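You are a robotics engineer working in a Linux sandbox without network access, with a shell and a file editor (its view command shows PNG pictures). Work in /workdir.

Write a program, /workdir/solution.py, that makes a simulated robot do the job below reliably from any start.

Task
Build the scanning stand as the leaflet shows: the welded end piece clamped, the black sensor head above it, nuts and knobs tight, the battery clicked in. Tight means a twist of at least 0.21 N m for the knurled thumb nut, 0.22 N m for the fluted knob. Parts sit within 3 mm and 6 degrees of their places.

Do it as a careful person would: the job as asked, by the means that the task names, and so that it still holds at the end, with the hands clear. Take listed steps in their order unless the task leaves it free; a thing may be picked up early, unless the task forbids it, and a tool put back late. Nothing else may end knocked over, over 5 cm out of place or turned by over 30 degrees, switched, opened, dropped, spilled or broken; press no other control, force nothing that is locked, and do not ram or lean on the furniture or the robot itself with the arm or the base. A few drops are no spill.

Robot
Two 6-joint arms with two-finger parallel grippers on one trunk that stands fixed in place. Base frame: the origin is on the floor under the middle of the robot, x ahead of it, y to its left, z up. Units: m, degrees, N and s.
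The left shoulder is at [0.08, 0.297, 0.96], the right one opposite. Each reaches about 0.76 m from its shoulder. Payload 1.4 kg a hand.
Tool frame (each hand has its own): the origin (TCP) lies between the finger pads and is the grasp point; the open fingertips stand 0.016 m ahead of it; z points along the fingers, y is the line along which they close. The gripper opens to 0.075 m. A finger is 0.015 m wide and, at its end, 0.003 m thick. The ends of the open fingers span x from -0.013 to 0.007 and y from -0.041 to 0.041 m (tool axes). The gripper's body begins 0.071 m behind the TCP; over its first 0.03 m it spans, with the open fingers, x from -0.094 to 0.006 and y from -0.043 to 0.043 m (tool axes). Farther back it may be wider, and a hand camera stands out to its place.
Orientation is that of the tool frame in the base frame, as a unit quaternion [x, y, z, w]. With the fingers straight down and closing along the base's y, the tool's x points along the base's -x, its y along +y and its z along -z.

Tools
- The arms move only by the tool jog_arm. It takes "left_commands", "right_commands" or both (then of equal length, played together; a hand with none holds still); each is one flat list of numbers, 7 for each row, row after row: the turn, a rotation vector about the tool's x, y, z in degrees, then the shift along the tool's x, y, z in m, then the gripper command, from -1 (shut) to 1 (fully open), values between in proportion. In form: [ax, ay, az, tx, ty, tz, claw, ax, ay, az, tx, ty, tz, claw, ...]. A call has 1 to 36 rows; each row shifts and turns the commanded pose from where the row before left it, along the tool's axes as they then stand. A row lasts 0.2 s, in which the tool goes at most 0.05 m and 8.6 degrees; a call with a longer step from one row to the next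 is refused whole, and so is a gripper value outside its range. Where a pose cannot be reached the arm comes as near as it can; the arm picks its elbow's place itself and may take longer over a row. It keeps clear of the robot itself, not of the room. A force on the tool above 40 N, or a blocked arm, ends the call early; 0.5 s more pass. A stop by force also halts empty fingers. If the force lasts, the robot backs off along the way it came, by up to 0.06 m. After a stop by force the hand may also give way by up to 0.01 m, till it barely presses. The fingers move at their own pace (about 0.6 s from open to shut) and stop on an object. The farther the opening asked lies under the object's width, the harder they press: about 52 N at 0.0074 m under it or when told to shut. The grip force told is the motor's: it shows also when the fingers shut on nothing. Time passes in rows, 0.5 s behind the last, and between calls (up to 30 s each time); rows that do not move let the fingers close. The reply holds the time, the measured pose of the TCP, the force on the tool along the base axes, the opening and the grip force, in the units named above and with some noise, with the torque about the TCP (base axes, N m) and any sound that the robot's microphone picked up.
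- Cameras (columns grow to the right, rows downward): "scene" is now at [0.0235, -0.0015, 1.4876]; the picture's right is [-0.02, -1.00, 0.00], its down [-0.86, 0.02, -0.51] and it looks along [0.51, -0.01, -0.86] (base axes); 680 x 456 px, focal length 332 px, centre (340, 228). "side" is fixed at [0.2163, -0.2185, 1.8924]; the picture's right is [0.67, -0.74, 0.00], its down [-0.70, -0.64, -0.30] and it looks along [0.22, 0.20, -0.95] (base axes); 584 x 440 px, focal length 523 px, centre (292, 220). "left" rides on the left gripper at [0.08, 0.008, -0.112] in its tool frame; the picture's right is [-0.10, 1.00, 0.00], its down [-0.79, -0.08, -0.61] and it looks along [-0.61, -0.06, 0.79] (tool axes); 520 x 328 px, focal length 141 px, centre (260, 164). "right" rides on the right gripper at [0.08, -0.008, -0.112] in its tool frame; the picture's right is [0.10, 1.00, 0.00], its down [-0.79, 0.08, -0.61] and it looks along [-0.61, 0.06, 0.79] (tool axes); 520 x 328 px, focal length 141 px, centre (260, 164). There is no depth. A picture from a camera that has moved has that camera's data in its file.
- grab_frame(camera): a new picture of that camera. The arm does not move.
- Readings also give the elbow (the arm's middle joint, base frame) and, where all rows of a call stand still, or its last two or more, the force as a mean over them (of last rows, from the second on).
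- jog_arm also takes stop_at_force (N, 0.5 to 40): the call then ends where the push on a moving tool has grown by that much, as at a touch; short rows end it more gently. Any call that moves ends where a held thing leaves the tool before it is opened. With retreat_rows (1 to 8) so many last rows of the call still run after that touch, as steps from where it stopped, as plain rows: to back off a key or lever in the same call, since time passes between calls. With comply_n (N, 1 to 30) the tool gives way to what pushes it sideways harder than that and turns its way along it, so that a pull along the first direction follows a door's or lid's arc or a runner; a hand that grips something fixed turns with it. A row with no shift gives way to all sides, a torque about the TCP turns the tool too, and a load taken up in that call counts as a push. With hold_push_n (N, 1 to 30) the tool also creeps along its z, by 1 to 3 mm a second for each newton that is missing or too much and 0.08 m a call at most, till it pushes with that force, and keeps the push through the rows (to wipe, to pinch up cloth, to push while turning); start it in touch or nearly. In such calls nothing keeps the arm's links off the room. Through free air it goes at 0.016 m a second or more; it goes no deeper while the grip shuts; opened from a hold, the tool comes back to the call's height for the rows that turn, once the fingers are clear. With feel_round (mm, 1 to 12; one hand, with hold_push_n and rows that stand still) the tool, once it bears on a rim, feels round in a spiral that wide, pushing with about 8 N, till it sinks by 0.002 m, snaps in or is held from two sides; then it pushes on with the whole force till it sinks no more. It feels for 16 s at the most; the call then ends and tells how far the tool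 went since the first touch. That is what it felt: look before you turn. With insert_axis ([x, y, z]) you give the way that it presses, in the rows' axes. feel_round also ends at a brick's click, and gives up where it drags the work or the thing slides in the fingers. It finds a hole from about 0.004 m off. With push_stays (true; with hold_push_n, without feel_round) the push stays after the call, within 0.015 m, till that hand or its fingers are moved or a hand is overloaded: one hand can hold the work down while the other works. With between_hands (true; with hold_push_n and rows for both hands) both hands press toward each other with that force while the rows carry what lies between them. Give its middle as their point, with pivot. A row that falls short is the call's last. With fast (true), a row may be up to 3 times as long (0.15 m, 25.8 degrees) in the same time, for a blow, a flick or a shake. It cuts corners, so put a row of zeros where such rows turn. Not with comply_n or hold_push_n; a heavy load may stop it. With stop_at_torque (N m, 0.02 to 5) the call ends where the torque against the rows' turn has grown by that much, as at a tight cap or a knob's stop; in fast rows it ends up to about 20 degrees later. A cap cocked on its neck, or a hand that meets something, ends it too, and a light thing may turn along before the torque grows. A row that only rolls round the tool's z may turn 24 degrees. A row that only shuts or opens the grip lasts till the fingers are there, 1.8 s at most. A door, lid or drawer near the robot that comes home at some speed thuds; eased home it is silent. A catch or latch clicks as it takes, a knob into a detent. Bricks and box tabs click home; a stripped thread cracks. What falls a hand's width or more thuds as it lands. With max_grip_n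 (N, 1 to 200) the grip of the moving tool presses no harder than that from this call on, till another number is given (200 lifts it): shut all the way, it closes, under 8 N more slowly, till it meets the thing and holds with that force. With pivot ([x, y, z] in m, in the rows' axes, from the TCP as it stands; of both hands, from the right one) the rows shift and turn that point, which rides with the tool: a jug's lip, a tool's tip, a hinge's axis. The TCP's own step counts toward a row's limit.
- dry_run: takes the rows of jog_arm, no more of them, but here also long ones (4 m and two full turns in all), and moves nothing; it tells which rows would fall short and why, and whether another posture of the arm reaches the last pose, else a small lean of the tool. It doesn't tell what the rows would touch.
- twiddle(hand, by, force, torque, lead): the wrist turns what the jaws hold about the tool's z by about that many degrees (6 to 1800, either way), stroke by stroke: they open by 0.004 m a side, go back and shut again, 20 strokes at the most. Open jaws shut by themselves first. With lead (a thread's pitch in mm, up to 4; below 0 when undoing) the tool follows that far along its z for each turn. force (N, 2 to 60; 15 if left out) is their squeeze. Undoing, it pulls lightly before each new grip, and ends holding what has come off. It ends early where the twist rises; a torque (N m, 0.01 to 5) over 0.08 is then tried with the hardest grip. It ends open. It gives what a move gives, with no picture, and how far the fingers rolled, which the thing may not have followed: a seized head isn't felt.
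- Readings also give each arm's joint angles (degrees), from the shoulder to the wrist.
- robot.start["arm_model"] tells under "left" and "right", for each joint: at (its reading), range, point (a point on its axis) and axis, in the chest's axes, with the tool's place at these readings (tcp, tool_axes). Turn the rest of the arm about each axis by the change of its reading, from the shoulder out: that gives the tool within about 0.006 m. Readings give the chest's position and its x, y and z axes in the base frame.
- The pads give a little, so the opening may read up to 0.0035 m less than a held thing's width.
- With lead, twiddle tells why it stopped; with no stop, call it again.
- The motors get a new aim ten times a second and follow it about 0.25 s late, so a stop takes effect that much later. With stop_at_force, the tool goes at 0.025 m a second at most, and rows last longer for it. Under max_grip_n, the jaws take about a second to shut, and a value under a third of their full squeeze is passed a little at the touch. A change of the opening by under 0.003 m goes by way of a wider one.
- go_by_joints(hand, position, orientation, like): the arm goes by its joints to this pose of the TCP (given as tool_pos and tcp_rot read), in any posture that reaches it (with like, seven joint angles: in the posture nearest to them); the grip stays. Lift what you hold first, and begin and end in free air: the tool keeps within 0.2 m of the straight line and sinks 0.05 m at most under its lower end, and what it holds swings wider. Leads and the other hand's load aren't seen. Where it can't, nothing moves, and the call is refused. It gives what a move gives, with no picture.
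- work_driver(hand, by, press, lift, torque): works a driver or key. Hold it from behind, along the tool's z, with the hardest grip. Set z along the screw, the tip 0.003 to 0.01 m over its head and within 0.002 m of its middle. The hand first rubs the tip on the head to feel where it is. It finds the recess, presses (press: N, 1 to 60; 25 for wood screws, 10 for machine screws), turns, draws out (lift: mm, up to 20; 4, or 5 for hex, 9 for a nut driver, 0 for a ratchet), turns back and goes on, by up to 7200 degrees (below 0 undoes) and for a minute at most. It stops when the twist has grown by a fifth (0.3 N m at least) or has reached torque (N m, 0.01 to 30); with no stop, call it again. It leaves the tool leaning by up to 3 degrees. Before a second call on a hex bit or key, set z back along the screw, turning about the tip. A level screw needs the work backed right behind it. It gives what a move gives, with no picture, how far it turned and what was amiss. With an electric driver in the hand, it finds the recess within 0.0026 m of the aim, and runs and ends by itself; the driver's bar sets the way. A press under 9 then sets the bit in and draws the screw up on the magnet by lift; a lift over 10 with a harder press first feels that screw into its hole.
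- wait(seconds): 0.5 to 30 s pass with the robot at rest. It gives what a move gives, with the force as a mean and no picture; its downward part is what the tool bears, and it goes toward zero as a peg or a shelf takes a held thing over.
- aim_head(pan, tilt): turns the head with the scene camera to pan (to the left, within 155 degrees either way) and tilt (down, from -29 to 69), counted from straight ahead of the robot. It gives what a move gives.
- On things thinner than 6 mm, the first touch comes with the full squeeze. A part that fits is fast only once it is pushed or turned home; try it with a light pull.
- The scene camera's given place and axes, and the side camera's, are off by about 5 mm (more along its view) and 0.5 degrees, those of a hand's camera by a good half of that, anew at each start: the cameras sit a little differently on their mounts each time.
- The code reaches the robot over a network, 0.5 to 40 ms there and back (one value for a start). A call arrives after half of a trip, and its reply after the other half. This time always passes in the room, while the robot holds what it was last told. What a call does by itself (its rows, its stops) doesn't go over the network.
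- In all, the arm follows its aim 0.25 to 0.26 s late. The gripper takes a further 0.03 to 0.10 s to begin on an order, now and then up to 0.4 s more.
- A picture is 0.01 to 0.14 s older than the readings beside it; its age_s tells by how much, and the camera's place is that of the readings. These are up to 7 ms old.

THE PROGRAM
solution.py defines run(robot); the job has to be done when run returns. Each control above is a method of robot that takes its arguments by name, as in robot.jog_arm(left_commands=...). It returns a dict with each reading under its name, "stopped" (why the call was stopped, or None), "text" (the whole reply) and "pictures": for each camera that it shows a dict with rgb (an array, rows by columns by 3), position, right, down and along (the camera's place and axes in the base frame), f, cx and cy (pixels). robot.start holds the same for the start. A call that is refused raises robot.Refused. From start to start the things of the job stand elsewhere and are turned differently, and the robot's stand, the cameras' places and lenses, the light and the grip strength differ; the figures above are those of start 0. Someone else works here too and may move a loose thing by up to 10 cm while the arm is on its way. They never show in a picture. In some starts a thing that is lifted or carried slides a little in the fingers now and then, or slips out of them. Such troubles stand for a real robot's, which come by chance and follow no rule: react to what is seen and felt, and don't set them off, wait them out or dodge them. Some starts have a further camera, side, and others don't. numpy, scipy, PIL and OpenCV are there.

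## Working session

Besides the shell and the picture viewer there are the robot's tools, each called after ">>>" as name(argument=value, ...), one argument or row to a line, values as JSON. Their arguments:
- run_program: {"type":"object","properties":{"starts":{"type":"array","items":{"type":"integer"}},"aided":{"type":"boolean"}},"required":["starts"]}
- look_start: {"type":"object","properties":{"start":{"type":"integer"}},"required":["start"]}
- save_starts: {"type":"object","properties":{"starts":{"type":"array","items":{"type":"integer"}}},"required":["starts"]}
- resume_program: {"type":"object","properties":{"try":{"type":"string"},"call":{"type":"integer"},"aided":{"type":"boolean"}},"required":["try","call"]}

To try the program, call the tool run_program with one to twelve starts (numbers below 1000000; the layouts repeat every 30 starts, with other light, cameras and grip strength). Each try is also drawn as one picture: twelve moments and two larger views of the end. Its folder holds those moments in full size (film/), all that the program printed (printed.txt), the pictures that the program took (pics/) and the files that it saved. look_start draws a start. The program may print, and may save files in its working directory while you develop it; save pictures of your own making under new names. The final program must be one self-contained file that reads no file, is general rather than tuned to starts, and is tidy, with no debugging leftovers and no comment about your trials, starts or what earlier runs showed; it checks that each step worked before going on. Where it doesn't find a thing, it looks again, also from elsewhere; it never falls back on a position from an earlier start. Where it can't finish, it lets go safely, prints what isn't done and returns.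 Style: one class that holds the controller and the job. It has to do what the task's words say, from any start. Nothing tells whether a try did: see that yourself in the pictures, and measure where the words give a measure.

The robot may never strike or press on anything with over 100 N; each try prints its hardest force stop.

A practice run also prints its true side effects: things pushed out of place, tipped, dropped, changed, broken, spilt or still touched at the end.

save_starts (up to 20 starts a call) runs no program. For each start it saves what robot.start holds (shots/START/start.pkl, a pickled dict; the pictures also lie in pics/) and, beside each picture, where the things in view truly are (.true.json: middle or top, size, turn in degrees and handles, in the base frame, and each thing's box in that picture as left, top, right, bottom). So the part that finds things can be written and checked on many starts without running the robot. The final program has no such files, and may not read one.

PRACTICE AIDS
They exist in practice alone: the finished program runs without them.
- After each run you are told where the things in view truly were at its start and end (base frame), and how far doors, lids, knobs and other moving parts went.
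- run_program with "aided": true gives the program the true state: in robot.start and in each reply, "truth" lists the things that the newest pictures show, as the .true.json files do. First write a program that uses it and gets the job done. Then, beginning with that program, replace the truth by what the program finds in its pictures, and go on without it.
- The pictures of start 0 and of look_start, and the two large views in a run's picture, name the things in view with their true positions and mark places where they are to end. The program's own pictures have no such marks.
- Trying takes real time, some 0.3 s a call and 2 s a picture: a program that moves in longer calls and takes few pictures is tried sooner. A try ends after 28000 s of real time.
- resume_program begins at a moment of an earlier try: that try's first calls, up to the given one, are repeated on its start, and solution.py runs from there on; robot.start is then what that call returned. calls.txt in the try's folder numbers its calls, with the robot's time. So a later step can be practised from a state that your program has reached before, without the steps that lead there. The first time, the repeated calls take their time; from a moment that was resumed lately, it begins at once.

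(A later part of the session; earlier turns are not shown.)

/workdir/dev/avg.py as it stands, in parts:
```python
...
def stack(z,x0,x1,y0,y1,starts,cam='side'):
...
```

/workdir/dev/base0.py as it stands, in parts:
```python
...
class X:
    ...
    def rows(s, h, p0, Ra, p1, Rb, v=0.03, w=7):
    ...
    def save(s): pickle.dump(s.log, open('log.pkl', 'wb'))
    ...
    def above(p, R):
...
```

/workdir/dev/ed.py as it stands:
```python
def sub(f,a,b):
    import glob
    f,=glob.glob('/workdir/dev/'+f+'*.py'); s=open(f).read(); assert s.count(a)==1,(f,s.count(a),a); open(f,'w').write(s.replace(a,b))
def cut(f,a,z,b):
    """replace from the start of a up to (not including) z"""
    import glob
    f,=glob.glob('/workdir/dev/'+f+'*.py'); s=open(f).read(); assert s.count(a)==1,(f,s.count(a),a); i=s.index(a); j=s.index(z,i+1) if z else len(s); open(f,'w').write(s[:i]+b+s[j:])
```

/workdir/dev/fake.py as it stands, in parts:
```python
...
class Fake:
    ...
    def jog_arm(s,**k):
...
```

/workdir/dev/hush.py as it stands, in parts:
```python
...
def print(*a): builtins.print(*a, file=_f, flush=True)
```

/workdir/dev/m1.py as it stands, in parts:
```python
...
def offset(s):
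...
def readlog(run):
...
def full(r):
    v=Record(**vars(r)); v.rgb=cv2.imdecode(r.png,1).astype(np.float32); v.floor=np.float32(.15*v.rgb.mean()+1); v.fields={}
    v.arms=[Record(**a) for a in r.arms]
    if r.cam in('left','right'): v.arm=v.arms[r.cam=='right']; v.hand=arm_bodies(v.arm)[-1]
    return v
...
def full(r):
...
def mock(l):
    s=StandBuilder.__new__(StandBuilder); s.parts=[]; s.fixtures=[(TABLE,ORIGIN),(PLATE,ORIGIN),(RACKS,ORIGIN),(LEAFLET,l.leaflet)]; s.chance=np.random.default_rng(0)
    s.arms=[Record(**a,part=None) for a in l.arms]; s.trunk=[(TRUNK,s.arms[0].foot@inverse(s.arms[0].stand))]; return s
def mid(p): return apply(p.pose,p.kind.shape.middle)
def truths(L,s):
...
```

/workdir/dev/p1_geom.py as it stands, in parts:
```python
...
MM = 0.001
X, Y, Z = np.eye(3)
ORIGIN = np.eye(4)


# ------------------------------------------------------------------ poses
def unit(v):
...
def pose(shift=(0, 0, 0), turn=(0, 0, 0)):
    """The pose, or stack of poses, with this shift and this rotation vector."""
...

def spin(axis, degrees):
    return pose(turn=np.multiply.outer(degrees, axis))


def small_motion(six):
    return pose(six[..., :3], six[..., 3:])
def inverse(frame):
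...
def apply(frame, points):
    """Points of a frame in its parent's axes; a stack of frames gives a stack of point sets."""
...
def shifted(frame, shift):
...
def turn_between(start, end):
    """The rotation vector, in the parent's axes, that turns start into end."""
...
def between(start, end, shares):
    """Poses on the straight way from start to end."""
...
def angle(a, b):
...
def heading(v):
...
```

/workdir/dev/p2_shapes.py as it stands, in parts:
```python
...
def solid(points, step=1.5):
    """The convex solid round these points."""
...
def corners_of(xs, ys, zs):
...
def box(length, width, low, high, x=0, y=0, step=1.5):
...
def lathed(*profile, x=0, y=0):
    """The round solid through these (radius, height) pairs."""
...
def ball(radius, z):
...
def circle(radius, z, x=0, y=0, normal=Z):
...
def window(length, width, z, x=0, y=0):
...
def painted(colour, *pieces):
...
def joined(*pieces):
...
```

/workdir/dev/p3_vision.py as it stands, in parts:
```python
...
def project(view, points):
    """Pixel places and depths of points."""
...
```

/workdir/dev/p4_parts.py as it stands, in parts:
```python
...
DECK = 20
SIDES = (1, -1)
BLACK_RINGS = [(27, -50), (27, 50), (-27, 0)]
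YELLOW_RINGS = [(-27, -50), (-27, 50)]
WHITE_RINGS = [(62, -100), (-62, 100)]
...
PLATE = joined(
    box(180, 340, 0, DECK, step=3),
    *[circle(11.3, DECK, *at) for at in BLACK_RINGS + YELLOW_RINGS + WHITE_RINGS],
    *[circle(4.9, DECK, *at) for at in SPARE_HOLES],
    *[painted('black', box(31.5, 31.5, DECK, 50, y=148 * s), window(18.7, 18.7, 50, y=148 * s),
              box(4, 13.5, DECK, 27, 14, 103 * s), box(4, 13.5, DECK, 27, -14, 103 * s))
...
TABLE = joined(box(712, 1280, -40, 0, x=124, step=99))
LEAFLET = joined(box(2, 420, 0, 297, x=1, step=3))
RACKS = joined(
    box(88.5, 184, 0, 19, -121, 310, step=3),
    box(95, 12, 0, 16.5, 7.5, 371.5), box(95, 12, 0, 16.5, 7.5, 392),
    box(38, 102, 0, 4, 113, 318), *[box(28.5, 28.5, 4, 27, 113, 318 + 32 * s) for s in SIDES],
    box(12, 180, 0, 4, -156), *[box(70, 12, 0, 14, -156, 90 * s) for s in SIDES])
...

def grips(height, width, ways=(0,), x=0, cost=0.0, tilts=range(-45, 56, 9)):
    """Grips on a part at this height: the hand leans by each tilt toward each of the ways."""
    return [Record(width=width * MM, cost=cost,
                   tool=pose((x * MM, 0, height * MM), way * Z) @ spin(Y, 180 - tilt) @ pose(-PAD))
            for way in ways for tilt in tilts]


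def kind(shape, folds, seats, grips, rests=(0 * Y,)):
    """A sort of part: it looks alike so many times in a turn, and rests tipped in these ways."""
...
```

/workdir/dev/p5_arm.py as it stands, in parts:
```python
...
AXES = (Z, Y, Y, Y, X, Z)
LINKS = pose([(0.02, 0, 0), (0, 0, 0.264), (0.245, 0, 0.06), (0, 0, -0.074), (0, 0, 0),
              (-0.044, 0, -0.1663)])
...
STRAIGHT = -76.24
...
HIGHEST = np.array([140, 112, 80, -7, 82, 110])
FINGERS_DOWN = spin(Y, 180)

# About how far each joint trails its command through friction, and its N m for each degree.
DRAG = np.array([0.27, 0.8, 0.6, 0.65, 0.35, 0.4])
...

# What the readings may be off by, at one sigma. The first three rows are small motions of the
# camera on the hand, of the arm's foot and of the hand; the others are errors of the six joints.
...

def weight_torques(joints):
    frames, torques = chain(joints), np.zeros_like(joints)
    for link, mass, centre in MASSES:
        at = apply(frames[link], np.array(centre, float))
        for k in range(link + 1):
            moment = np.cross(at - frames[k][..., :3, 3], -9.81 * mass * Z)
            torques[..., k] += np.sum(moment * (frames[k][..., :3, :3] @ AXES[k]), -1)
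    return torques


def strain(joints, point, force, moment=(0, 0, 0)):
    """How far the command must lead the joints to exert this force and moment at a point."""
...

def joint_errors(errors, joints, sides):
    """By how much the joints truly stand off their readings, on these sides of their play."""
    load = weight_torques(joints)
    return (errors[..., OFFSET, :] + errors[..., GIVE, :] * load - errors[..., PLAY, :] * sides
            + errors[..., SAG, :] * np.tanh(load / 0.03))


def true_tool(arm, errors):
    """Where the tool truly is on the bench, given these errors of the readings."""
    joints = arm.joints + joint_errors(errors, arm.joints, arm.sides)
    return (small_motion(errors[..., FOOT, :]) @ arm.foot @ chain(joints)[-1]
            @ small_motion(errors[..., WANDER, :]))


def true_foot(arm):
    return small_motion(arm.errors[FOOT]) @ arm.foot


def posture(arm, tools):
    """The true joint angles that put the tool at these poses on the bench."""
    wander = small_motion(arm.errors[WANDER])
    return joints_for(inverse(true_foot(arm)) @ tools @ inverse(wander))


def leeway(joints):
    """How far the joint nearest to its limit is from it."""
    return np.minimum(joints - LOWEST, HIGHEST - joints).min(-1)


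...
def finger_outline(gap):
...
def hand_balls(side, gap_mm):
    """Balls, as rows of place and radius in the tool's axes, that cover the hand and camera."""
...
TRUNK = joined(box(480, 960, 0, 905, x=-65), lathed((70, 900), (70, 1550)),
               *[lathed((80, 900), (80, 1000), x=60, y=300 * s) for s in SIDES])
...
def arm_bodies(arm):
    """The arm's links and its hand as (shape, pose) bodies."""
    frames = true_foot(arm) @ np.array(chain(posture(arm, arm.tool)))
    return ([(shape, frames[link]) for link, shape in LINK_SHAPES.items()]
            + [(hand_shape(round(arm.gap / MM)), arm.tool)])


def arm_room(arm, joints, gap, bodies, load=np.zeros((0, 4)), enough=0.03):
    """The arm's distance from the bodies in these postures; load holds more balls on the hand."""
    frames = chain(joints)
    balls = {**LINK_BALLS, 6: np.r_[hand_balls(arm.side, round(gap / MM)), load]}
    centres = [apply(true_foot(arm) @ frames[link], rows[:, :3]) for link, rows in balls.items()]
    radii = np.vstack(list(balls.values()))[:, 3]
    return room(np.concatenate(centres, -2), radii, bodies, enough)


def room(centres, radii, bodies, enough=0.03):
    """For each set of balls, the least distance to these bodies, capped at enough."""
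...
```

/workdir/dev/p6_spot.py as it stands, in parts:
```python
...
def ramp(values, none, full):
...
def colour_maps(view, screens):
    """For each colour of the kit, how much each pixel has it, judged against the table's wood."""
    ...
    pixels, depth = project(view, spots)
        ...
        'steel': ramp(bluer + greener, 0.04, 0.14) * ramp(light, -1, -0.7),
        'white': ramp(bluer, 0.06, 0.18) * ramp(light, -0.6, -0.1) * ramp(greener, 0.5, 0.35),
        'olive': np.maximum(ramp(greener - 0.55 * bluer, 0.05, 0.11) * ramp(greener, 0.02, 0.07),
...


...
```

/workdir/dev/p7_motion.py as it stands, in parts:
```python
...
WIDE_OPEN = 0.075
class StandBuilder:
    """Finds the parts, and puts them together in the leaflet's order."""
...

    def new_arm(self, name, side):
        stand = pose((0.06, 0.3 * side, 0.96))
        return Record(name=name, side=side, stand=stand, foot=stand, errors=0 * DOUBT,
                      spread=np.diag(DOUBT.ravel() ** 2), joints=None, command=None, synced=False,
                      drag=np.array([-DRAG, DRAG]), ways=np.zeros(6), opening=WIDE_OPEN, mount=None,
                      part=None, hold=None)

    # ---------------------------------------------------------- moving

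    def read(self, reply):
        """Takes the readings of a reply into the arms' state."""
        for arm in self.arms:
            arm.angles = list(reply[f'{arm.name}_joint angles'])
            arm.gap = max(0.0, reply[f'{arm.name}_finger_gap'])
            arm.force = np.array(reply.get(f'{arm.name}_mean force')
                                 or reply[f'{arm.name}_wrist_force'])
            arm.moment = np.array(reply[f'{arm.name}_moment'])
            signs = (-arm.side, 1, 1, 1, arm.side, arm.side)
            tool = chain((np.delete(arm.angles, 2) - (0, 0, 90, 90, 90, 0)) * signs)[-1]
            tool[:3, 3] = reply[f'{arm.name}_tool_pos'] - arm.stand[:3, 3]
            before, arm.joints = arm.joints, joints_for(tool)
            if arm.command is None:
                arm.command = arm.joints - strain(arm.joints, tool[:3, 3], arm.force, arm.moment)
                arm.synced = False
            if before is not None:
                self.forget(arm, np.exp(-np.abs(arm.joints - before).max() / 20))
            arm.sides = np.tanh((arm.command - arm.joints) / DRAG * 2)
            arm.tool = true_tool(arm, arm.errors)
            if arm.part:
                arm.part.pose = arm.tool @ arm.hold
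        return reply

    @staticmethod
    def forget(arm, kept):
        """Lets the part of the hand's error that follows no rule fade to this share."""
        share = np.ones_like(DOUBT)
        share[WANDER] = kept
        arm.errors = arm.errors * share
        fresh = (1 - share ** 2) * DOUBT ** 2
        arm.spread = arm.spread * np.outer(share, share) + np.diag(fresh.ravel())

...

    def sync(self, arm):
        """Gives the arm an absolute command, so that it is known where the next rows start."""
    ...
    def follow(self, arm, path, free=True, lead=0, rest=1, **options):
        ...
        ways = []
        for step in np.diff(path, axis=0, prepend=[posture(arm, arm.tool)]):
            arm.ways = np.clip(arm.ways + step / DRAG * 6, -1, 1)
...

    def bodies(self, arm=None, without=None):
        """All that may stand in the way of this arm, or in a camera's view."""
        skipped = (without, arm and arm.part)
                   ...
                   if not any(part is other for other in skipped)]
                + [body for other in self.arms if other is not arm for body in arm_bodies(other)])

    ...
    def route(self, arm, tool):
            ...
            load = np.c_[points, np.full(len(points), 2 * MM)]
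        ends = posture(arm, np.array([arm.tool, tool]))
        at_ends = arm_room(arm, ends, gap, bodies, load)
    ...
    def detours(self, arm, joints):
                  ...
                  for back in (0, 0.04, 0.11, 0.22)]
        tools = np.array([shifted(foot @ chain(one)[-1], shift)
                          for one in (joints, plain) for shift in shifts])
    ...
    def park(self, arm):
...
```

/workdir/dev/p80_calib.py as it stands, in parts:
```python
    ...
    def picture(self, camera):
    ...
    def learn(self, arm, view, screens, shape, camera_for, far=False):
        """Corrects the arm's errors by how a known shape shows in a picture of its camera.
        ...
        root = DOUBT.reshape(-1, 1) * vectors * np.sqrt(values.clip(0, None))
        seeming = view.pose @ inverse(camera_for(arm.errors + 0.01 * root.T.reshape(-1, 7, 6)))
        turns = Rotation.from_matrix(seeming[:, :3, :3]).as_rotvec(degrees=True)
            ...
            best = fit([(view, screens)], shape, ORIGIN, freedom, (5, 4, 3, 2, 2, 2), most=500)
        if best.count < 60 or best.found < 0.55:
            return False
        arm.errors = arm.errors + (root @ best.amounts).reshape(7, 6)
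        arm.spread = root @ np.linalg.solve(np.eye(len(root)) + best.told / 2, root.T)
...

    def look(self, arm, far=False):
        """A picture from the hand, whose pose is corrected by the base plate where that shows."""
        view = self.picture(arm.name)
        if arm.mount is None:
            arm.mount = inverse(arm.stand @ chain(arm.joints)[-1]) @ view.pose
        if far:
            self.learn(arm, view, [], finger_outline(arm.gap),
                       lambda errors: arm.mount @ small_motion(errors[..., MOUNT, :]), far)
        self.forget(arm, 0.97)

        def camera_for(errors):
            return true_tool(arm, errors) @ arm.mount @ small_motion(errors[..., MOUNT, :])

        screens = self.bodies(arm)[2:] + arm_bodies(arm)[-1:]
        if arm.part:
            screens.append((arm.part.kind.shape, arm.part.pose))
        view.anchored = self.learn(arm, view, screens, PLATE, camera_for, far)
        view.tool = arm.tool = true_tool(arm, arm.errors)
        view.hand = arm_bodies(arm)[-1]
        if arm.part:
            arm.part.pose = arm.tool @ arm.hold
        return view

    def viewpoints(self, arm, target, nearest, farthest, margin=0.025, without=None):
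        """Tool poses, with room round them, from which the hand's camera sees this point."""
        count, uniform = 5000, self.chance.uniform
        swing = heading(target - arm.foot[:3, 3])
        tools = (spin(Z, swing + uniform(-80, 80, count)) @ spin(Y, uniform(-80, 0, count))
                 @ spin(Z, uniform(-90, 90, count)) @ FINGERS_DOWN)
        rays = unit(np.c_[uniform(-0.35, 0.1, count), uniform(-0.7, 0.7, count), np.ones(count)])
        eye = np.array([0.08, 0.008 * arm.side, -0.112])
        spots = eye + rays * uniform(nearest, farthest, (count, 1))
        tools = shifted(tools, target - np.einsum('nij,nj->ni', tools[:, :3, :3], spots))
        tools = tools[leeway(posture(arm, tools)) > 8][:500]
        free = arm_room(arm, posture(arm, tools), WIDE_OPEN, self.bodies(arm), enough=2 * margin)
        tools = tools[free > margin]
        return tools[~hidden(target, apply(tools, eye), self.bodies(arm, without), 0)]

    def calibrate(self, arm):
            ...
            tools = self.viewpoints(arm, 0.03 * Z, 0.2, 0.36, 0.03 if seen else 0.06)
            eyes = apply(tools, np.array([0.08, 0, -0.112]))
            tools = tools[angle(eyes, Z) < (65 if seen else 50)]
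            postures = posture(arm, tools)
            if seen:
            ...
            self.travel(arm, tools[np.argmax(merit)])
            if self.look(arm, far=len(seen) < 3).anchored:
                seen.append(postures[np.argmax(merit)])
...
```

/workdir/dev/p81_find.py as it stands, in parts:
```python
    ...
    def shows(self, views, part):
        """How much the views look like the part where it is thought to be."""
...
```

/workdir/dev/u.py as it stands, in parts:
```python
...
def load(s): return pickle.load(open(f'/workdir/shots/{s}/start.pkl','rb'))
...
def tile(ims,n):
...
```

```bash
cd /workdir/dev
python3 - <<'E'
from ed import *
cut('p5','# What the readings may be off by','def weight_torques','''# What the readings may be off by: small motions of the camera on the hand, of the arm's foot and
# of the hand; the joints' offsets, their give for each N m and their play; and the loss of reach
# with the elbow nearly straight. USUAL holds the likeliest values and DOUBT their sigmas.
MOUNT, FOOT, WANDER, OFFSET, GIVE, PLAY = (slice(first, first + 6) for first in range(0, 36, 6))
SHORT = 36
USUAL = np.r_[np.zeros(24), (0, 0.05, 0.035, 0.5, 0.9, 0), (0.16, 0.05, 0, 0, 0.05, 0.05), 3 * MM]
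DOUBT = np.r_[[3 * MM] * 3, [0.25] * 3, [10 * MM] * 3, [1.0] * 3, [0.8 * MM] * 3, [0.25] * 3,
              (1, 1, 1, 3, 2, 4), (0.01, 0.03, 0.03, 0.25, 0.4, 0.01), [0.06] * 6, 3 * MM]

UPPER_ARM, FOREARM = 0.264, np.hypot(0.245, 0.06)
BENDS = np.linspace(0, 175, 701)
SPANS = np.abs(UPPER_ARM + FOREARM * np.exp(1j * np.radians(BENDS)))


def straightness(bend):
    """How strongly an error of reach tells on the elbow; 1 at a bend of 20 degrees."""
    lever = np.sin(np.radians(np.maximum(bend, 6) / 2))
    return 0.188 * lever / (lever ** 2 + 0.0025)


def chain(joints, short=0.0):
    """The poses of the six links and of the tool, in the axes of the arm's foot."""
    frames, frame = [], np.eye(4)
    for k in range(6):
        frames.append(frame @ spin(AXES[k], joints[..., k]))
        frame = frames[-1] @ LINKS[k]
        if k == 2:
            loss = np.asarray(short * straightness(joints[..., 2] - STRAIGHT) ** 2)[..., None]
            frame = shifted(frame, -loss * unit((frame - frames[1])[..., :3, 3]))
    return frames + [frame @ FINGERS_DOWN]


def joints_for(tool, short=0.0):
    """The joint angles for a tool pose in the foot's axes; out of reach the arm is straight."""
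    wrist = apply(tool, np.array([-0.044, 0, -0.1663]))
    swing = heading(wrist)
    hand = (spin(Z, -swing) @ tool @ FINGERS_DOWN)[..., :3, :3]
    pitch = np.arctan2(hand[..., 0, 2], hand[..., 2, 2])
    out = np.hypot(wrist[..., 0], wrist[..., 1]) - 0.02 + 0.074 * np.sin(pitch)
    up = wrist[..., 2] + 0.074 * np.cos(pitch)
    spans = SPANS - short * straightness(BENDS) ** 2
    widest = np.argmax(spans)
    bend = np.radians(np.interp(-np.hypot(out, up), -spans[widest:], BENDS[widest:], left=0))
    shoulder = np.arctan2(out, up) - np.angle(UPPER_ARM + FOREARM * np.exp(1j * bend))
    elbow = bend + np.radians(STRAIGHT)
    rest = [shoulder, elbow, pitch - shoulder - elbow, -np.arcsin(hand[..., 1, 2].clip(-1, 1)),
            np.arctan2(hand[..., 1, 0], hand[..., 1, 1])]
    return np.stack([swing, *np.degrees(rest)], -1)


''')
cut('p5','def joint_errors','def leeway','''def joint_errors(errors, joints, sides):
    """By how much the joints truly stand off their readings, on these sides of their play."""
    return (errors[..., OFFSET] + errors[..., GIVE] * weight_torques(joints)
            - errors[..., PLAY] * sides)


def true_tool(arm, errors):
    """Where the tool truly is on the bench, given these errors of the readings."""
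    joints = arm.joints + joint_errors(errors, arm.joints, arm.sides)
    return (small_motion(errors[..., FOOT]) @ arm.foot @ chain(joints, errors[..., SHORT])[-1]
            @ small_motion(errors[..., WANDER]))


def true_chain(arm, joints):
    """The links and the tool on the bench, at these true joint angles."""
    foot = small_motion(arm.errors[FOOT]) @ arm.foot
    return foot @ np.array(chain(joints, arm.errors[SHORT]))


def posture(arm, tools):
    """The true joint angles that put the tool at these poses on the bench."""
    foot, wander = small_motion(arm.errors[FOOT]) @ arm.foot, small_motion(arm.errors[WANDER])
    return joints_for(inverse(foot) @ tools @ inverse(wander), arm.errors[SHORT])


''')
sub('p5',"frames = true_foot(arm) @ np.array(chain(posture(arm, arm.tool)))","frames = true_chain(arm, arm.posture)")
sub('p5',"    frames = chain(joints)\n    balls","    frames = true_chain(arm, joints)\n    balls")
sub('p5',"apply(true_foot(arm) @ frames[link], rows[:, :3])","apply(frames[link], rows[:, :3])")
sub('p1','''def spin(axis, degrees):
    return pose(turn=np.multiply.outer(degrees, axis))''','''def spin(axis, degrees):
    """The turn, or stack of turns, about this unit axis."""
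    cross, turn = np.zeros((4, 4)), np.radians(degrees)[..., None, None]
    cross[:3, :3] = (0, -axis[2], axis[1]), (axis[2], 0, -axis[0]), (-axis[1], axis[0], 0)
    return ORIGIN + np.sin(turn) * cross + (1 - np.cos(turn)) * (cross @ cross)''')
E
grep -n "true_foot\|DOUBT\|errors\[" p7*.py p8*.py; cat an14.py | head -40
```

```text
p7_motion.py:21:        return Record(name=name, side=side, stand=stand, foot=stand, errors=0 * DOUBT,
p7_motion.py:22:                      spread=np.diag(DOUBT.ravel() ** 2), joints=None, command=None, synced=False,
p7_motion.py:54:        share = np.ones_like(DOUBT)
p7_motion.py:57:        fresh = (1 - share ** 2) * DOUBT ** 2
p7_motion.py:100:        commands = list(path - joint_errors(arm.errors, path - arm.errors[OFFSET], ways)
p7_motion.py:189:        foot, plain = true_foot(arm), joints * (1, 1, 1, 1, 0, 0)
p80_calib.py:37:        values, vectors = np.linalg.eigh(arm.spread / np.outer(DOUBT, DOUBT))
p80_calib.py:38:        root = DOUBT.reshape(-1, 1) * vectors * np.sqrt(values.clip(0, None))
p80_calib.py:60:                       lambda errors: arm.mount @ small_motion(errors[..., MOUNT, :]), far)
p80_calib.py:64:            return true_tool(arm, errors) @ arm.mount @ small_motion(errors[..., MOUNT, :])
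from m1 import *
ims=[]
for s in map(int,sys.argv[1:]):
    L=readlog(f'010_start{s}'); T=truths(L,s); b=mock(L[0]); b.spot([full(L[0])],np.array([.1,0,0]),.64,KINDS); o=[]; k=15; t0=time.time()
    txt=open(f'../runs/010_start{s}/out.txt').read().split('\n'); J=[]
    for ln in txt:
        if ln[:1].isalpha() and '[' in ln and not ln.startswith(('leaf','ERR')): J.append([])
        elif 'look#' in ln and J: J[-1].append(int(ln.split('#')[1].split()[0]))
    for m,j in zip(T,J):
        if len(j)<2: continue
        V=[full(L[i]) for i in j]; b.renew(V,m['c']+[.004,.004,0],.04); n=m['name'].split()[-1][:4]
        p=min(b.parts,key=lambda p:np.linalg.norm(m['c']-mid(p))); b.measure(V,p); d=(mid(p)-m['c'])*1e3
        tl=angle(p.pose[:3,2],Z); dy=0 if p.kind.round else (heading(p.pose[:3,0])+180*(n=='clam')-m['yaw']+180/len(p.kind.twins))%(360/len(p.kind.twins))-180/len(p.kind.twins)
        e=(f'!{p.name[-4:]}' if m['name']!=p.name else '')+(f'!d{d.round().astype(int).tolist()}'.replace(' ','') if np.linalg.norm(d)>2.5 else '')+(f'!t{tl:.0f}/{m["tilt"]}' if abs(tl-m['tilt'])>3 else '')+(f'!y{dy:.0f}' if abs(dy)>3 else '')
        o.append(f'{n}{p.score-1:.1f}'+e)
        if e and (np.linalg.norm(d)>4 or '!t' in e or '!y' in e): ims+=[cv2.putText(overlay(v,[(p.kind.shape,p.pose,[v.hand])],3 if p.kind.shape.radius<.04 else 1,(m['c'],75)),f'{s}{n}',(2,12),0,.45,(255,0,255)) for v in V]
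    print(s,f'{time.time()-t0:.0f}s',*o,'LACK',[n for n in KINDS if b.lacking(n)])
u.save('a'+sys.argv[1],u.tile(ims,8))
```

```bash
cd /workdir/dev; python3 - <<'E'
from ed import *
cut('p7','    def new_arm','    def sync','''    def new_arm(self, name, side):
        stand = pose((0.06, 0.3 * side, 0.96))
        return Record(name=name, side=side, stand=stand, foot=stand, mount=None, errors=USUAL,
                      spread=np.diag(DOUBT ** 2), joints=None, command=None, synced=False,
                      drag=np.array([-DRAG, DRAG]), ways=np.zeros(6), opening=WIDE_OPEN,
                      part=None, hold=None)

    # ---------------------------------------------------------- moving

    def read(self, reply):
        """Takes the readings of a reply into the arms' state."""
        for arm in self.arms:
            arm.angles = list(reply[f'{arm.name}_joint angles'])
            arm.gap = max(0.0, reply[f'{arm.name}_finger_gap'])
            arm.force = np.array(reply.get(f'{arm.name}_mean force')
                                 or reply[f'{arm.name}_wrist_force'])
            arm.moment = np.array(reply[f'{arm.name}_moment'])
            signs = (-arm.side, 1, 1, 1, arm.side, arm.side)
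            tool = chain((np.delete(arm.angles, 2) - (0, 0, 90, 90, 90, 0)) * signs)[-1]
            tool[:3, 3] = reply[f'{arm.name}_tool_pos'] - arm.stand[:3, 3]
            before, arm.joints = arm.joints, joints_for(tool)
            if arm.command is None:
                arm.command = arm.joints - strain(arm.joints, tool[:3, 3], arm.force, arm.moment)
                arm.synced = False
            if before is not None:
                self.forget(arm, np.exp(-np.abs(arm.joints - before).max() / 20))
            arm.sides = np.tanh((arm.command - arm.joints) / DRAG * 2)
            self.locate(arm)
        return reply

    @staticmethod
    def locate(arm):
        arm.tool = true_tool(arm, arm.errors)
        arm.posture = arm.joints + joint_errors(arm.errors, arm.joints, arm.sides)
        if arm.part:
            arm.part.pose = arm.tool @ arm.hold

    @staticmethod
    def forget(arm, kept):
        """Lets the part of the hand's error that follows no rule fade to this share."""
        share = np.ones_like(DOUBT)
        share[WANDER] = kept
        arm.errors = arm.errors * share
        arm.spread = arm.spread * np.outer(share, share) + np.diag((1 - share ** 2) * DOUBT ** 2)

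    def send(self, arm, commands, **options):
        """Plays these joint commands, one or more rows each; returns the last reply.

        A nearly straight elbow is moved slowly, since the hand then lags its readings.
        """
        commands = np.array([arm.command, *commands])
        claw = float(np.clip(2 * arm.opening / WIDE_OPEN - 1, -1, 1))
        aims, rows = chain(commands)[-1], []
        lags = np.abs(np.diff(straightness(commands[:, 2] - STRAIGHT))) * 14
        for aim, goal, lag in zip(aims, aims[1:], lags):
            count = 1 + int(max(np.linalg.norm(goal[:3, 3] - aim[:3, 3]) / 0.048, lag,
                                np.linalg.norm(turn_between(aim, goal)) / 8.4))
            steps = between(aim, goal, np.arange(count + 1) / count)
            rows += [[*turn_between(ORIGIN, change), *change[:3, 3], claw]
                     for change in inverse(steps[:-1]) @ steps[1:]]
        for first in range(0, len(rows), 36):
            flat = np.ravel(rows[first:first + 36]).tolist()
            reply = self.robot.jog_arm(**{f'{arm.name}_commands': flat}, **options)
            if reply['stopped']:
                break
        arm.command = None if reply['stopped'] else commands[-1]
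        return self.read(reply)

''')
sub('p7',"prepend=[posture(arm, arm.tool)]","prepend=[arm.posture]")
sub('p7',"ends = posture(arm, np.array([arm.tool, tool]))","ends = np.array([arm.posture, posture(arm, tool)])")
sub('p7',"""        foot, plain = true_foot(arm), joints * (1, 1, 1, 1, 0, 0)
        out = spin(Z, joints[0])[:3, 0]""","""        plain, out = joints * (1, 1, 1, 1, 0, 0), spin(Z, joints[0])[:3, 0]""")
sub('p7',"shifted(foot @ chain(one)[-1], shift)","shifted(true_chain(arm, one)[-1], shift)")
sub('p80',"arm.tool = true_tool(arm, arm.errors)\n                view.pose","self.locate(arm)\n                view.pose")
sub('p80',"DOUBT.reshape(-1, 1)","DOUBT[:, None]")
sub('p80',"0.01 * root.T.reshape(-1, 7, 6)","0.01 * root.T")
sub('p80',"(root @ best.amounts).reshape(7, 6)","root @ best.amounts")
sub('p80',"if best.count < 60 or best.found < 0.55:","if best.count < 100 or best.found < 0.6 or np.linalg.norm(best.amounts) > 8:")
cut('p80','    def look(','    def viewpoints','''    def look(self, arm, far=False):
        """A picture from the hand, whose pose is corrected by the base plate where that shows."""
        def on_hand(errors):
            return arm.mount @ small_motion(errors[..., MOUNT])

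        view = self.picture(arm.name)
        if arm.mount is None:
            arm.mount = inverse(arm.stand @ chain(arm.joints)[-1]) @ view.pose
        if far:
            self.learn(arm, view, [], finger_outline(arm.gap), on_hand, far)
        self.forget(arm, 0.97)
        screens = self.bodies(arm)[2:] + arm_bodies(arm)[-1:]
        if arm.part:
            screens.append((arm.part.kind.shape, arm.part.pose))
        view.anchored = self.learn(arm, view, screens, PLATE,
                                   lambda errors: true_tool(arm, errors) @ on_hand(errors), far)
        self.locate(arm)
        view.robot = [body for one in self.arms for body in arm_bodies(one)[-(one is arm):]]
        return view

    def overview(self):
        """A picture from the head, with the arms out of the way."""
        for arm in self.arms:
            self.park(arm)
        view = self.picture('scene')
        view.pose = self.scene_pose
        view.robot = [body for arm in self.arms for body in arm_bodies(arm)]
        return view

''')
sub('p80',"uniform(-0.35, 0.1, count), uniform(-0.7, 0.7, count)","uniform(-0.42, -0.1, count), uniform(-0.5, 0.5, count)")
sub('p80',"leeway(posture(arm, tools)) > 8][:500]","leeway(posture(arm, tools)) > 12][:500]")
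sub('p80',"""            tools = tools[angle(eyes, Z) < (65 if seen else 50)]
""","""            bent = posture(arm, tools)[:, 2] > STRAIGHT + 40 * (len(seen) < 3)
            tools = tools[bent & (angle(eyes, Z) < (65 if seen else 50))]
""")
sub('p80',"far=len(seen) < 3).anchored","far=True).anchored")
E
cat > an25.py <<'E'
from m1 import *
import os; os.system('rm -f /workdir/v/*')
ims=[]
for s in (19,12,26,21,24,15):
    L=readlog(f'010_start{s}'); T=[t for t in truths(L,s) if 'target' in t['name']]; b=mock(L[0]); n=0
    for t in T:
      C=[]
      for l in L[15:]:
        d=np.linalg.norm(l.pose[:3,3]-t['c']); px,z=project(l,t['c'])
        if z>.05 and 40<px[0]<480 and 25<px[1]<140: C.append((d,l))
      for d,l in sorted(C,key=lambda c:c[0])[:2]:
        v=full(l); px=project(v,t['c'])[0]; m=colour_maps(v,b.fixtures[1:]+v.robot)['white']
        cr=lambda im: cv2.resize(cv2.getRectSubPix(np.uint8(im),(60,60),tuple(map(float,px))),None,fx=2,fy=2)
        ims+=[cr(v.rgb),cr(np.dstack([m*255]*3))]
u.save('a',u.tile(ims,12))
E
python3 - <<'E'
s=open('/workdir/dev/m1.py').read()
s=s.replace("    v.arms=[Record(**a) for a in r.arms]\n","    v.arms=[fixarm(a) for a in r.arms]\n").replace("[Record(**a,part=None) for a in l.arms]","[fixarm(a) for a in l.arms]")
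s+='''def fixarm(a):
    a=Record(**{**a,'part':None})
    if a.errors.ndim==2: a.errors=np.r_[a.errors[:6].ravel(),0]; a.posture=posture(a,a.tool)
    return a
'''
open('/workdir/dev/m1.py','w').write(s)
E
python3 an25.py
```

```text
(no output)
```

View /workdir/v/a.png

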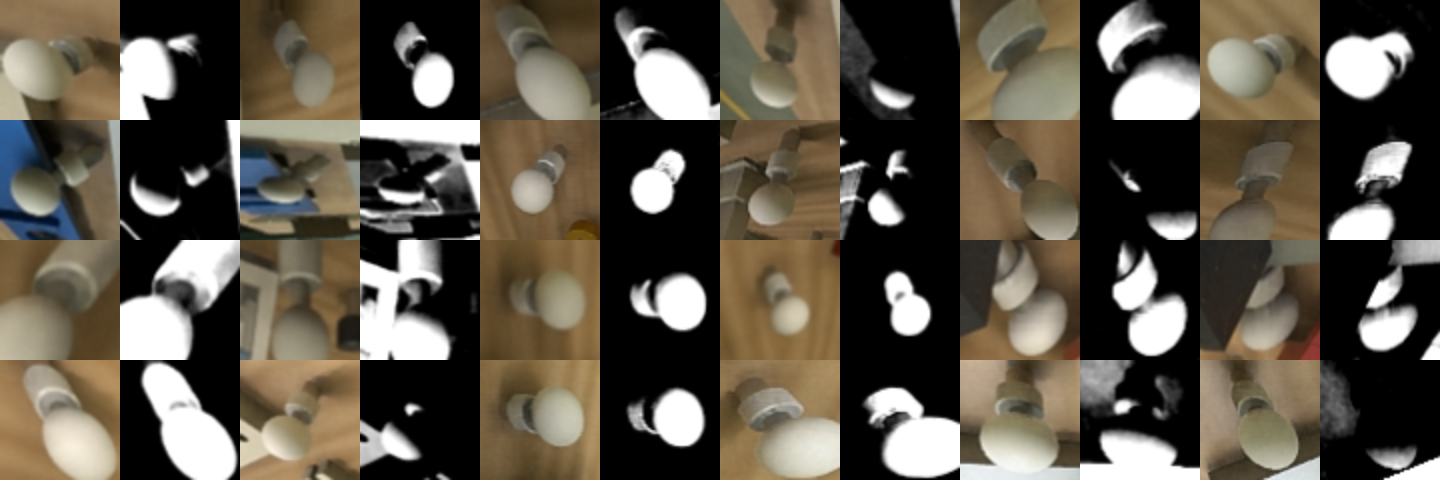

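```bash
cd /workdir/dev; python3 - <<'E'
from ed import *
sub('p6',"""        'white': ramp(bluer, 0.06, 0.18) * ramp(light, -0.6, -0.1) * ramp(greener, 0.5, 0.35),""","""        'white': ramp(np.maximum(bluer, bluer / 2 + 1.5 * greener), 0.06, 0.18)
        * ramp(light, -0.7, -0.3) * ramp(greener, 0.5, 0.35),""")
cut('p4','def grips(',None,'''def grips(height, width, ways=(0,), x=0, bite=8, cost=0.0, tilts=range(-45, 73, 9)):
    """Grips at this point of a part, which the fingertips pass by the bite.

    The hand leans by each of the tilts toward each of the ways.
    """
    return [Record(width=width * MM, cost=cost, point=np.array([x, 0, height]) * MM,
                   tool=pose((x * MM, 0, height * MM), way * Z) @ spin(Y, 180 - tilt)
                   @ pose((MM, 0, (bite - 16) * MM)))
            for way in ways for tilt in tilts]


def kind(shape, folds, seats, depth, grips, rests=(0 * Y,)):
    """A sort of part.

    It looks alike so many times in a turn, sinks into its seats by the depth, and comes to rest
    tipped by the given rotation vectors.
    """
    tipped = pose(turn=rests)
    grips = [grip for grip in grips
             for balls in [hand_balls(0, round(grip.width / MM) + 8)]
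             if room(apply(grip.tool, balls[:, :3]), balls[:, 3], [(shape, ORIGIN)]) > 0]
    return Record(shape=shape, twins=spin(Z, np.arange(folds) * 360 / folds), round=folds == ROUND,
                  colour=next(one.colour for one in shape.solids if one.colour), grips=grips,
                  rests=shifted(tipped, -apply(tipped, shape.points).min(1) * Z), depth=depth * MM,
                  seats=[pose(np.array(seat[:3]) * MM, seat[3] * Z) for seat in seats])


ROUND = 24
STEM = lathed((4.7, 0), (4.7, 14))
BOTH_WAYS, ACROSS = (0, 180), (90, 270)
ALL_ROUND = range(-171, 181, 9)

# The parts in the leaflet's order.
KINDS = {
    'rest button': kind(
        joined(STEM, painted('black', lathed((10, 14), (10, 28)))),
        ROUND, [(*at, 6, 0) for at in BLACK_RINGS], 14,
        grips(24, 20, bite=7) + grips(22, 20, bite=5, cost=0.3, tilts=ALL_ROUND),
        (0 * Y, 90 * Y, 70 * Y, 180 * Y)),
    'locating pin': kind(
        painted('brass', STEM, lathed((8, 14), (8, 28)), lathed((4, 28), (4, 34.5), (2.5, 41))),
        ROUND, [(*at, 6, 0) for at in YELLOW_RINGS], 14,
        grips(24, 16, bite=7) + grips(22, 16, bite=5, cost=0.3, tilts=ALL_ROUND),
        (0 * Y, 90 * Y)),
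    'welded end piece': kind(
        painted('olive', box(130, 80, 0, 2.8), box(60, 40, 2.8, 43), window(56, 36, 43),
                circle(4.3, 2.8, 50, -27), circle(4.3, 2.8, -50, -27)),
        1, [(0, 0, 34, -90)], 13,
        grips(28, 40, BOTH_WAYS, bite=12) + grips(28, 60, ACROSS, bite=12, cost=0.5)),
    'strap clamp': kind(
        painted('red', box(10, 22, 0, 16.8, x=-22), circle(4.5, 27, -3),
                solid(np.r_[corners_of((-27, 16), (-11, 11), (16.8, 27)),
                            corners_of((27,), (-8.9, 8.9), (16.8, 22.5))])),
        1, [(0, -81, DECK, 90), (0, 81, DECK, -90)], 24,
        grips(22, 22, BOTH_WAYS, x=-8, bite=8) + grips(22, 22, BOTH_WAYS, x=-8, bite=5, cost=0.3),
        (21 * Y, 0 * Y, 90 * X, -90 * X, 180 * X)),
    'knurled thumb nut': kind(
        painted('brass', lathed((13.7, 0), (13.7, 16)), circle(4, 16)),
        ROUND, [(0, -84, 47, 0), (0, 84, 47, 0)], 14,
        grips(11, 27) + grips(11, 27, bite=5, cost=0.3), (0 * Y, 90 * Y)),
    'reference target': kind(
        joined(STEM, lathed((4.2, 26), (4.2, 34)),
               painted('white', lathed((7.5, 14), (7.5, 26)), ball(12, 44))),
        ROUND, [(*at, 6, 0) for at in WHITE_RINGS], 14,
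        grips(44, 24, tilts=range(-135, 136, 9)), (0 * Y, 81 * Y, 48 * Y)),
    'square post': kind(
        joined(painted('steel', box(18, 18, 0, 152)), lathed((3.8, 152), (3.8, 173))),
        4, [(0, -148, DECK, 0), (0, 148, DECK, 0)], 30,
        grips(135, 18, bite=16) + grips(100, 18, bite=16), (0 * Y, 90 * Y)),
    'sensor bridge': kind(
        painted('blue', box(324, 56, 0, 10, step=3), circle(18, 10),
                *[joined(box(5, 40, 10, 16, 43 * s), circle(4.4, 10, 148 * s)) for s in SIDES]),
        2, [(0, 0, 172, 90)], 21, grips(5, 56, bite=12) + grips(5, 56, bite=2, cost=1),
        (0 * X, 20 * X)),
    'fluted knob': kind(
        painted('black', lathed((8, 0), (8, 7)), lathed((17, 7), (17, 18), (11, 20.5), (3, 22))),
        ROUND, [(0, -148, 182, 0), (0, 148, 182, 0)], 11,
        grips(13, 34, bite=9) + grips(13, 34, bite=5, cost=0.3), (0 * Y, 38 * Y, 180 * Y)),
    'black sensor head': kind(
        joined(lathed((15.5, 0), (15.5, 15.5)), box(80, 50, 15.5, 21),
               painted('black', box(79, 49, 21, 73), box(50, 38, 73, 81), window(44, 32, 81))),
        2, [(0, 0, 166.5, 90)], 15.5,
        grips(55, 50, bite=14) + grips(79, 50, (90,), bite=4, cost=2)),
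    'battery': kind(
        painted('orange', box(42, 30, 0, 28)),
        2, [(0, 0, 239.5, 90)], 8, grips(21, 30) + grips(21, 42, (90,))),
}


''')
E
mv p4_parts.py p55_parts.py; sed -i "s/^def sub(f,a,b):/def sub(f,a,b):\n    f+='_'/; s/^    \"\"\"replace from the start.*/    f+='_'/" ed.py
cat > p82_plan.py <<'E'

    # -------------------------------------------------------- planning

    def pose_costs(self, arm, tools, width, lift, bodies):
        """How awkward it is to grip at each of these tool poses and to come and go from above."""
        costs = np.full(len(tools), np.inf)
        postures = posture(arm, np.array([shifted(tools, up * Z)
                                          for up in (0, 6 * MM, lift / 2, lift)]))
        within = leeway(postures).min(0) > 0
        if within.any():
            postures = postures[:, within]
            free = arm_room(arm, postures, width + 10 * MM, bodies, enough=0.016)
            cost = (3 * ramp(free[1:].min(0), 0.016, 0) ** 3
                    + 2 * ramp(leeway(postures).min(0), 15, 0) ** 2
                    + 2 * ramp(postures[..., 2].min(0) - STRAIGHT, 45, 5) ** 2)
            costs[within] = np.where(free.min(0) > 0.8 * MM, cost, np.inf)
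        return costs

    def grip_costs(self, arm, part, frames, lift, fussy=1):
        """For each of these poses of the part and each grip, the cost and the tool's pose."""
        kind, bodies = part.kind, self.bodies(arm, part, alone=True)
        tools = (np.array(frames)[:, None, None] @ kind.twins
                 @ np.array([grip.tool for grip in kind.grips])[:, None])
        costs = np.zeros(tools.shape[:3]) + [[grip.cost] for grip in kind.grips]
        for width in {grip.width for grip in kind.grips}:
            alike = [grip.width == width for grip in kind.grips]
            costs[:, alike] += self.pose_costs(arm, tools[:, alike].reshape(-1, 4, 4), width, lift,
                                               bodies).reshape(len(frames), sum(alike), -1)
        sight = angle(tools[..., :3, :3] @ (EYE - 0.03 * Z), Z)
        costs += fussy * ((sight - 35) / 45) ** 2 + (angle(tools[..., :3, 2], -Z) / 70) ** 2
        best = costs.argmin(2)
        return costs.min(2), np.take_along_axis(tools, best[..., None, None, None], 2)[:, :, 0]
E
python3 - <<'E'
from ed import *
sub('p7','''    def bodies(self, arm=None, without=None):
        """All that may stand in the way of this arm, or in a camera's view."""''','''    def bodies(self, arm=None, without=None, alone=False):
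        """All that may stand in the way of this arm, or in a camera's view."""''')
sub('p7',"""[body for other in self.arms if other is not arm for body in arm_bodies(other)])""","""[body for other in self.arms if other is not arm and not alone
                   for body in arm_bodies(other)])""")
sub('p5',"FINGERS_DOWN = spin(Y, 180)\n","FINGERS_DOWN = spin(Y, 180)\nEYE = np.array([0.08, 0, -0.112])\n")
sub('p80',"eye = np.array([0.08, 0.008 * arm.side, -0.112])\n        spots = eye +","spots = EYE +")
sub('p80',"apply(tools, eye)","apply(tools, EYE)")
sub('p80',"apply(tools, np.array([0.08, 0, -0.112]))","apply(tools, EYE)")
E
cat >> m1.py <<'E'
def ideal(s,c=0.,short=0.):
    b=StandBuilder.__new__(StandBuilder); b.parts=[]; b.chance=np.random.default_rng(0); W=pose(-offset(s))
    b.fixtures=[(TABLE,ORIGIN),(PLATE,ORIGIN),(RACKS,ORIGIN),(LEAFLET,pose((.2,0,0),30*Y))]; b.trunk=[(TRUNK,W)]
    b.arms=[b.new_arm('left',1),b.new_arm('right',-1)]
    for a in b.arms:
        a.foot=W@a.stand; a.errors=0*USUAL; a.errors[6]=c; a.errors[SHORT]=short; a.joints=np.array([48*a.side,-3,9,-42,0,0.]); a.sides=np.zeros(6); a.gap=.075; b.locate(a)
    return b
E
cat > an26.py <<'E'
from m1 import *
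O={}
for s in range(30): O.setdefault(tuple((offset(s)[:2]-(.482,0)).round(2).tolist()),[]).append(s)
for o,S in sorted(O.items()):
  for c,k in((0,0),(-.014,.006)):
    b=ideal(S[0],c,k); out=[]
    for n,K in KINDS.items():
        for F in K.seats:
            p=Record(name=n,kind=K,pose=F,seat=0); r=[]
            for a in b.arms:
                C,T=b.grip_costs(a,p,[F],K.depth+.012,2); i=C[0].argmin(); r.append('%.1f'%C[0,i] if C[0,i]<99 else '-')
            b.parts.append(p); out.append(n.split()[-1][:2]+'/'.join(r))
    print(o,S if not c else '',*out[5:])
E
time python3 an26.py
```

```text
Traceback (most recent call last):
  File "/workdir/dev/an26.py", line 1, in <module>
    from m1 import *
  File "/workdir/dev/m1.py", line 2, in <module>
    exec(''.join(open(f).read() for f in sorted(glob.glob('/workdir/dev/p[0-9]*.py'))))
    ~~~~^^^^^^^^^^^^^^^^^^^^^^^^^^^^^^^^^^^^^^^^^^^^^^^^^^^^^^^^^^^^^^^^^^^^^^^^^^^^^^^
  File "<string>", line 460, in <module>
  File "<string>", line 445, in kind
NameError: name 'hand_balls' is not defined

real	0m0.916s
user	0m0.972s
sys	0m0.071s
```

```bash
cd /workdir/dev; mv p1_geom.py p10_geom.py; mv p2_shapes.py p20_shapes.py; mv p3_vision.py p30_vision.py; mv p5_arm.py p40_arm.py; mv p55_parts.py p50_parts.py; mv p6_spot.py p60_spot.py; mv p7_motion.py p70_motion.py
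python3 - <<'E'
from ed import *
sub('p50',"SIDES = (1, -1)\n","")
sub('p10',"ORIGIN = np.eye(4)\n","ORIGIN = np.eye(4)\nSIDES = (1, -1)\n")
E
time python3 an26.py
```

```text
(0.0, -0.1) [6, 19, 20, 25, 26, 27] pi1.4/0.0 cl-/0.1 cl0.5/0.3 nu2.3/0.1 nu0.5/0.3 ta3.7/0.1 ta0.0/0.0 po6.1/0.0 po0.4/1.2 br-/0.8 kn4.6/0.5 kn1.0/1.6 he-/1.0 ba3.7/0.9
(0.0, -0.1)  pi2.0/0.0 cl-/0.1 cl0.7/0.6 nu2.5/0.1 nu0.8/0.5 ta-/0.2 ta0.0/0.0 po-/0.2 po0.6/1.2 br-/1.2 kn5.0/0.5 kn1.0/1.6 he-/1.0 ba4.3/1.3
(0.0, -0.05) [8, 10, 11, 17] pi0.8/0.1 cl2.7/0.1 cl0.2/0.7 nu1.6/0.1 nu0.3/0.8 ta2.4/0.2 ta0.0/0.2 po4.4/0.1 po0.2/2.0 br2.5/1.1 kn3.4/0.5 kn0.5/1.9 he2.5/1.8 ba2.6/1.4
(0.0, -0.05)  pi1.2/0.2 cl3.7/0.1 cl0.3/1.1 nu1.8/0.1 nu0.4/0.8 ta2.9/0.2 ta0.0/0.2 po5.5/0.2 po0.2/2.1 br-/1.3 kn3.7/0.5 kn0.8/2.4 he-/2.1 ba3.2/1.5
(0.0, 0.0) [0, 1, 3, 5, 13, 16, 24, 28, 29] pi0.3/0.3 cl1.3/0.1 cl0.1/1.3 nu1.1/0.1 nu0.1/1.1 ta1.7/0.2 ta0.0/0.4 po3.0/0.2 po0.2/3.0 br1.3/1.3 kn2.5/0.5 kn0.5/2.5 he2.0/2.0 ba1.8/1.8
(0.0, 0.0)  pi0.6/0.6 cl1.8/0.1 cl0.1/1.8 nu1.4/0.1 nu0.1/1.4 ta2.0/0.4 ta0.0/0.6 po3.6/0.2 po0.2/3.6 br-/- kn3.1/0.5 kn0.5/3.1 he2.5/2.5 ba2.2/2.2
(0.0, 0.05) [2, 7, 14, 23] pi0.1/0.8 cl0.7/0.2 cl0.1/2.7 nu0.8/0.3 nu0.1/1.6 ta1.2/0.6 ta0.0/0.7 po2.0/0.2 po0.1/4.4 br1.1/2.5 kn1.9/0.5 kn0.5/3.4 he1.8/2.5 ba1.4/2.6
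(0.0, 0.05)  pi0.2/1.2 cl1.1/0.3 cl0.1/3.7 nu0.8/0.4 nu0.1/1.8 ta1.2/0.6 ta0.0/1.1 po2.1/0.2 po0.2/5.5 br1.3/- kn2.4/0.8 kn0.5/3.7 he2.1/- ba1.5/3.2
(0.0, 0.1) [4, 12] pi0.0/1.4 cl0.3/0.5 cl0.1/- nu0.3/0.5 nu0.1/2.3 ta0.6/0.6 ta0.0/1.3 po1.2/0.4 po0.0/6.1 br0.8/- kn1.6/1.0 kn0.5/4.6 he1.0/- ba0.9/3.7
(0.0, 0.1)  pi0.0/2.0 cl0.6/0.7 cl0.1/- nu0.5/0.8 nu0.1/2.5 ta0.9/0.9 ta0.0/1.8 po1.2/0.6 po0.2/- br1.2/- kn1.6/1.0 kn0.5/5.0 he1.0/- ba1.3/4.3
(0.05, -0.05) [18, 21] pi1.8/0.8 cl-/0.2 cl0.9/2.0 nu2.3/0.3 nu0.8/1.3 ta3.6/0.6 ta0.0/0.4 po8.6/0.2 po0.6/2.9 br-/2.4 kn4.5/0.7 kn1.0/2.6 he-/2.1 ba3.4/2.1
(0.05, -0.05)  pi2.2/1.1 cl-/0.5 cl1.4/3.1 nu2.6/0.5 nu1.0/1.5 ta-/0.6 ta0.1/0.6 po-/0.5 po0.6/3.1 br-/2.7 kn4.8/1.0 kn1.2/3.3 he-/2.4 ba4.3/2.2
(0.05, 0.0) [9, 22] pi1.2/1.2 cl3.4/0.5 cl0.5/3.4 nu1.7/0.5 nu0.5/1.7 ta2.6/0.6 ta0.0/0.7 po4.3/0.4 po0.4/4.3 br-/- kn3.4/1.0 kn1.0/3.4 he-/- ba2.5/2.5
(0.05, 0.0)  pi1.7/1.7 cl-/0.9 cl0.9/- nu2.0/0.8 nu0.8/2.0 ta3.0/1.0 ta0.0/1.0 po5.4/0.6 po0.6/5.4 br-/- kn3.7/1.0 kn1.0/3.7 he-/- ba3.2/3.2
(0.05, 0.05) [15] pi0.8/1.8 cl2.0/0.9 cl0.2/- nu1.3/0.8 nu0.3/2.3 ta1.9/1.1 ta0.0/1.2 po2.9/0.6 po0.2/8.6 br2.4/- kn2.6/1.0 kn0.7/4.5 he2.1/- ba2.1/3.4
(0.05, 0.05)  pi1.1/2.2 cl3.1/1.4 cl0.5/- nu1.5/1.0 nu0.5/2.6 ta2.1/1.2 ta0.0/1.4 po3.1/0.6 po0.5/- br2.7/- kn3.3/1.2 kn1.0/4.8 he2.4/- ba2.2/4.3
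real	0m26.300s
user	0m30.255s
sys	0m1.212s
```

```bash
cd /workdir/dev; cat > an27.py <<'E'
from m1 import *
np.set_printoptions(precision=0)
print([j['range'] for j in u.load(0)['arm_model']['left']['joints']] if 'joints' in u.load(0)['arm_model']['left'] else u.load(0)['arm_model']['left'])
b=ideal(9); a=b.arms[0]
def span(T):
    T=inverse(a.foot)@T; q=joints_for(T); w=apply(T,np.array([-.044,0,-.1663])); p=np.radians(q[1:4].sum())
    return np.hypot(np.hypot(*w[:2])-.02+.074*np.sin(p),w[2]+.074*np.cos(p))*1e3,q
for n,h,xs in(('sensor bridge',5,(0,30,60)),('black sensor head',55,(0,25))):
  for x in xs:
    o=[]
    for t in range(-60,91,15):
        r=[span(KINDS[n].seats[0]@pose((x*MM,0,0))@g.tool) for g in grips(h,50,(0,180),tilts=(t,))]
        r=[c for c in r if abs(c[1][5])<115 and abs(c[1][4])<85 and c[1][3]<0]
        if r: s,q=min(r,key=lambda c:c[0]); o.append(f'{t}:{s:.0f}{q[3:]}'.replace('.','').replace('  ',' '))
    print(n,x,*o)
E
python3 an27.py
```

```text
{'at': [9.86, 4.61, 0.0, 99.19, 75.7, 90.7, 9.66], 'range': [[-148.0, 173.0], [-88.0, 118.0], [0.0, 0.0], [2.0, 175.0], [-88.0, 88.0], [2.0, 178.0], [-118.0, 118.0]], 'point': [[0.06, 0.3, -0.0409], [0.0797, 0.2966, 0.0], [0.0797, 0.2966, 0.0], [0.1006, 0.2929, 0.2631], [0.3491, 0.2497, 0.263], [0.3887, 0.2429, 0.1893], [0.3501, 0.25, 0.1537]], 'axis': [[0.0, 0.0, -1.0], [0.1713, 0.9852, 0.0], [0.0, 0.0, 0.0], [0.1713, 0.9852, 0.0], [0.1713, 0.9852, 0.0], [0.9852, -0.1713, 0.0087], [-0.0106, -0.0105, 0.9999]], 'slides': [False, False, False, False, False, False, False], 'tcp': [0.3075, 0.2515, 0.0222], 'tool_axes': [[-0.9999, 0.0034, -0.0106], [0.0033, 0.9999, 0.0105], [0.0106, 0.0105, -0.9999]]}
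sensor bridge 0 -45:469[-41 -42 114] -30:495[-23 -28 113] 15:567[ -0 -13 -57] 30:534[ -7 -26 -59] 45:501[-29 -40 -58] 60:467[-52 -55 -54] 75:429[-83 -68 -41] 90:394[-145 -75  0]
sensor bridge 30 -60:444[-55 -58 112] -45:465[-38 -43 109] -30:488[-24 -29 110] -15:515[ -2 -14 112] 30:524[ -5 -27 -62] 45:494[-29 -41 -62] 60:464[-48 -56 -59] 75:429[-76 -70 -47] 90:388[-146 -79  0]
sensor bridge 60 -60:446[-48 -59 106] -45:463[-35 -44 105] -30:483[-23 -29 106] -15:506[ -8 -14 109] 30:514[ -8 -28 -65] 45:488[-28 -42 -66] 60:463[-43 -57 -65] 75:432[-66 -72 -56] 90:383[-147 -82  0]
black sensor head 0 -45:482[-32 -42 114] -30:511[-10 -28 113] 30:552[ -3 -26 -59] 45:519[-10 -40 -58] 60:483[-42 -55 -54] 75:441[-75 -68 -41] 90:397[-138 -75  0]
black sensor head 25 -60:454[-48 -58 113] -45:479[-30 -43 110] -30:506[-12 -28 110] 30:544[ -1 -27 -61] 45:513[-14 -41 -61] 60:480[-39 -56 -58] 75:441[-69 -70 -46] 90:391[-139 -78  0]
```

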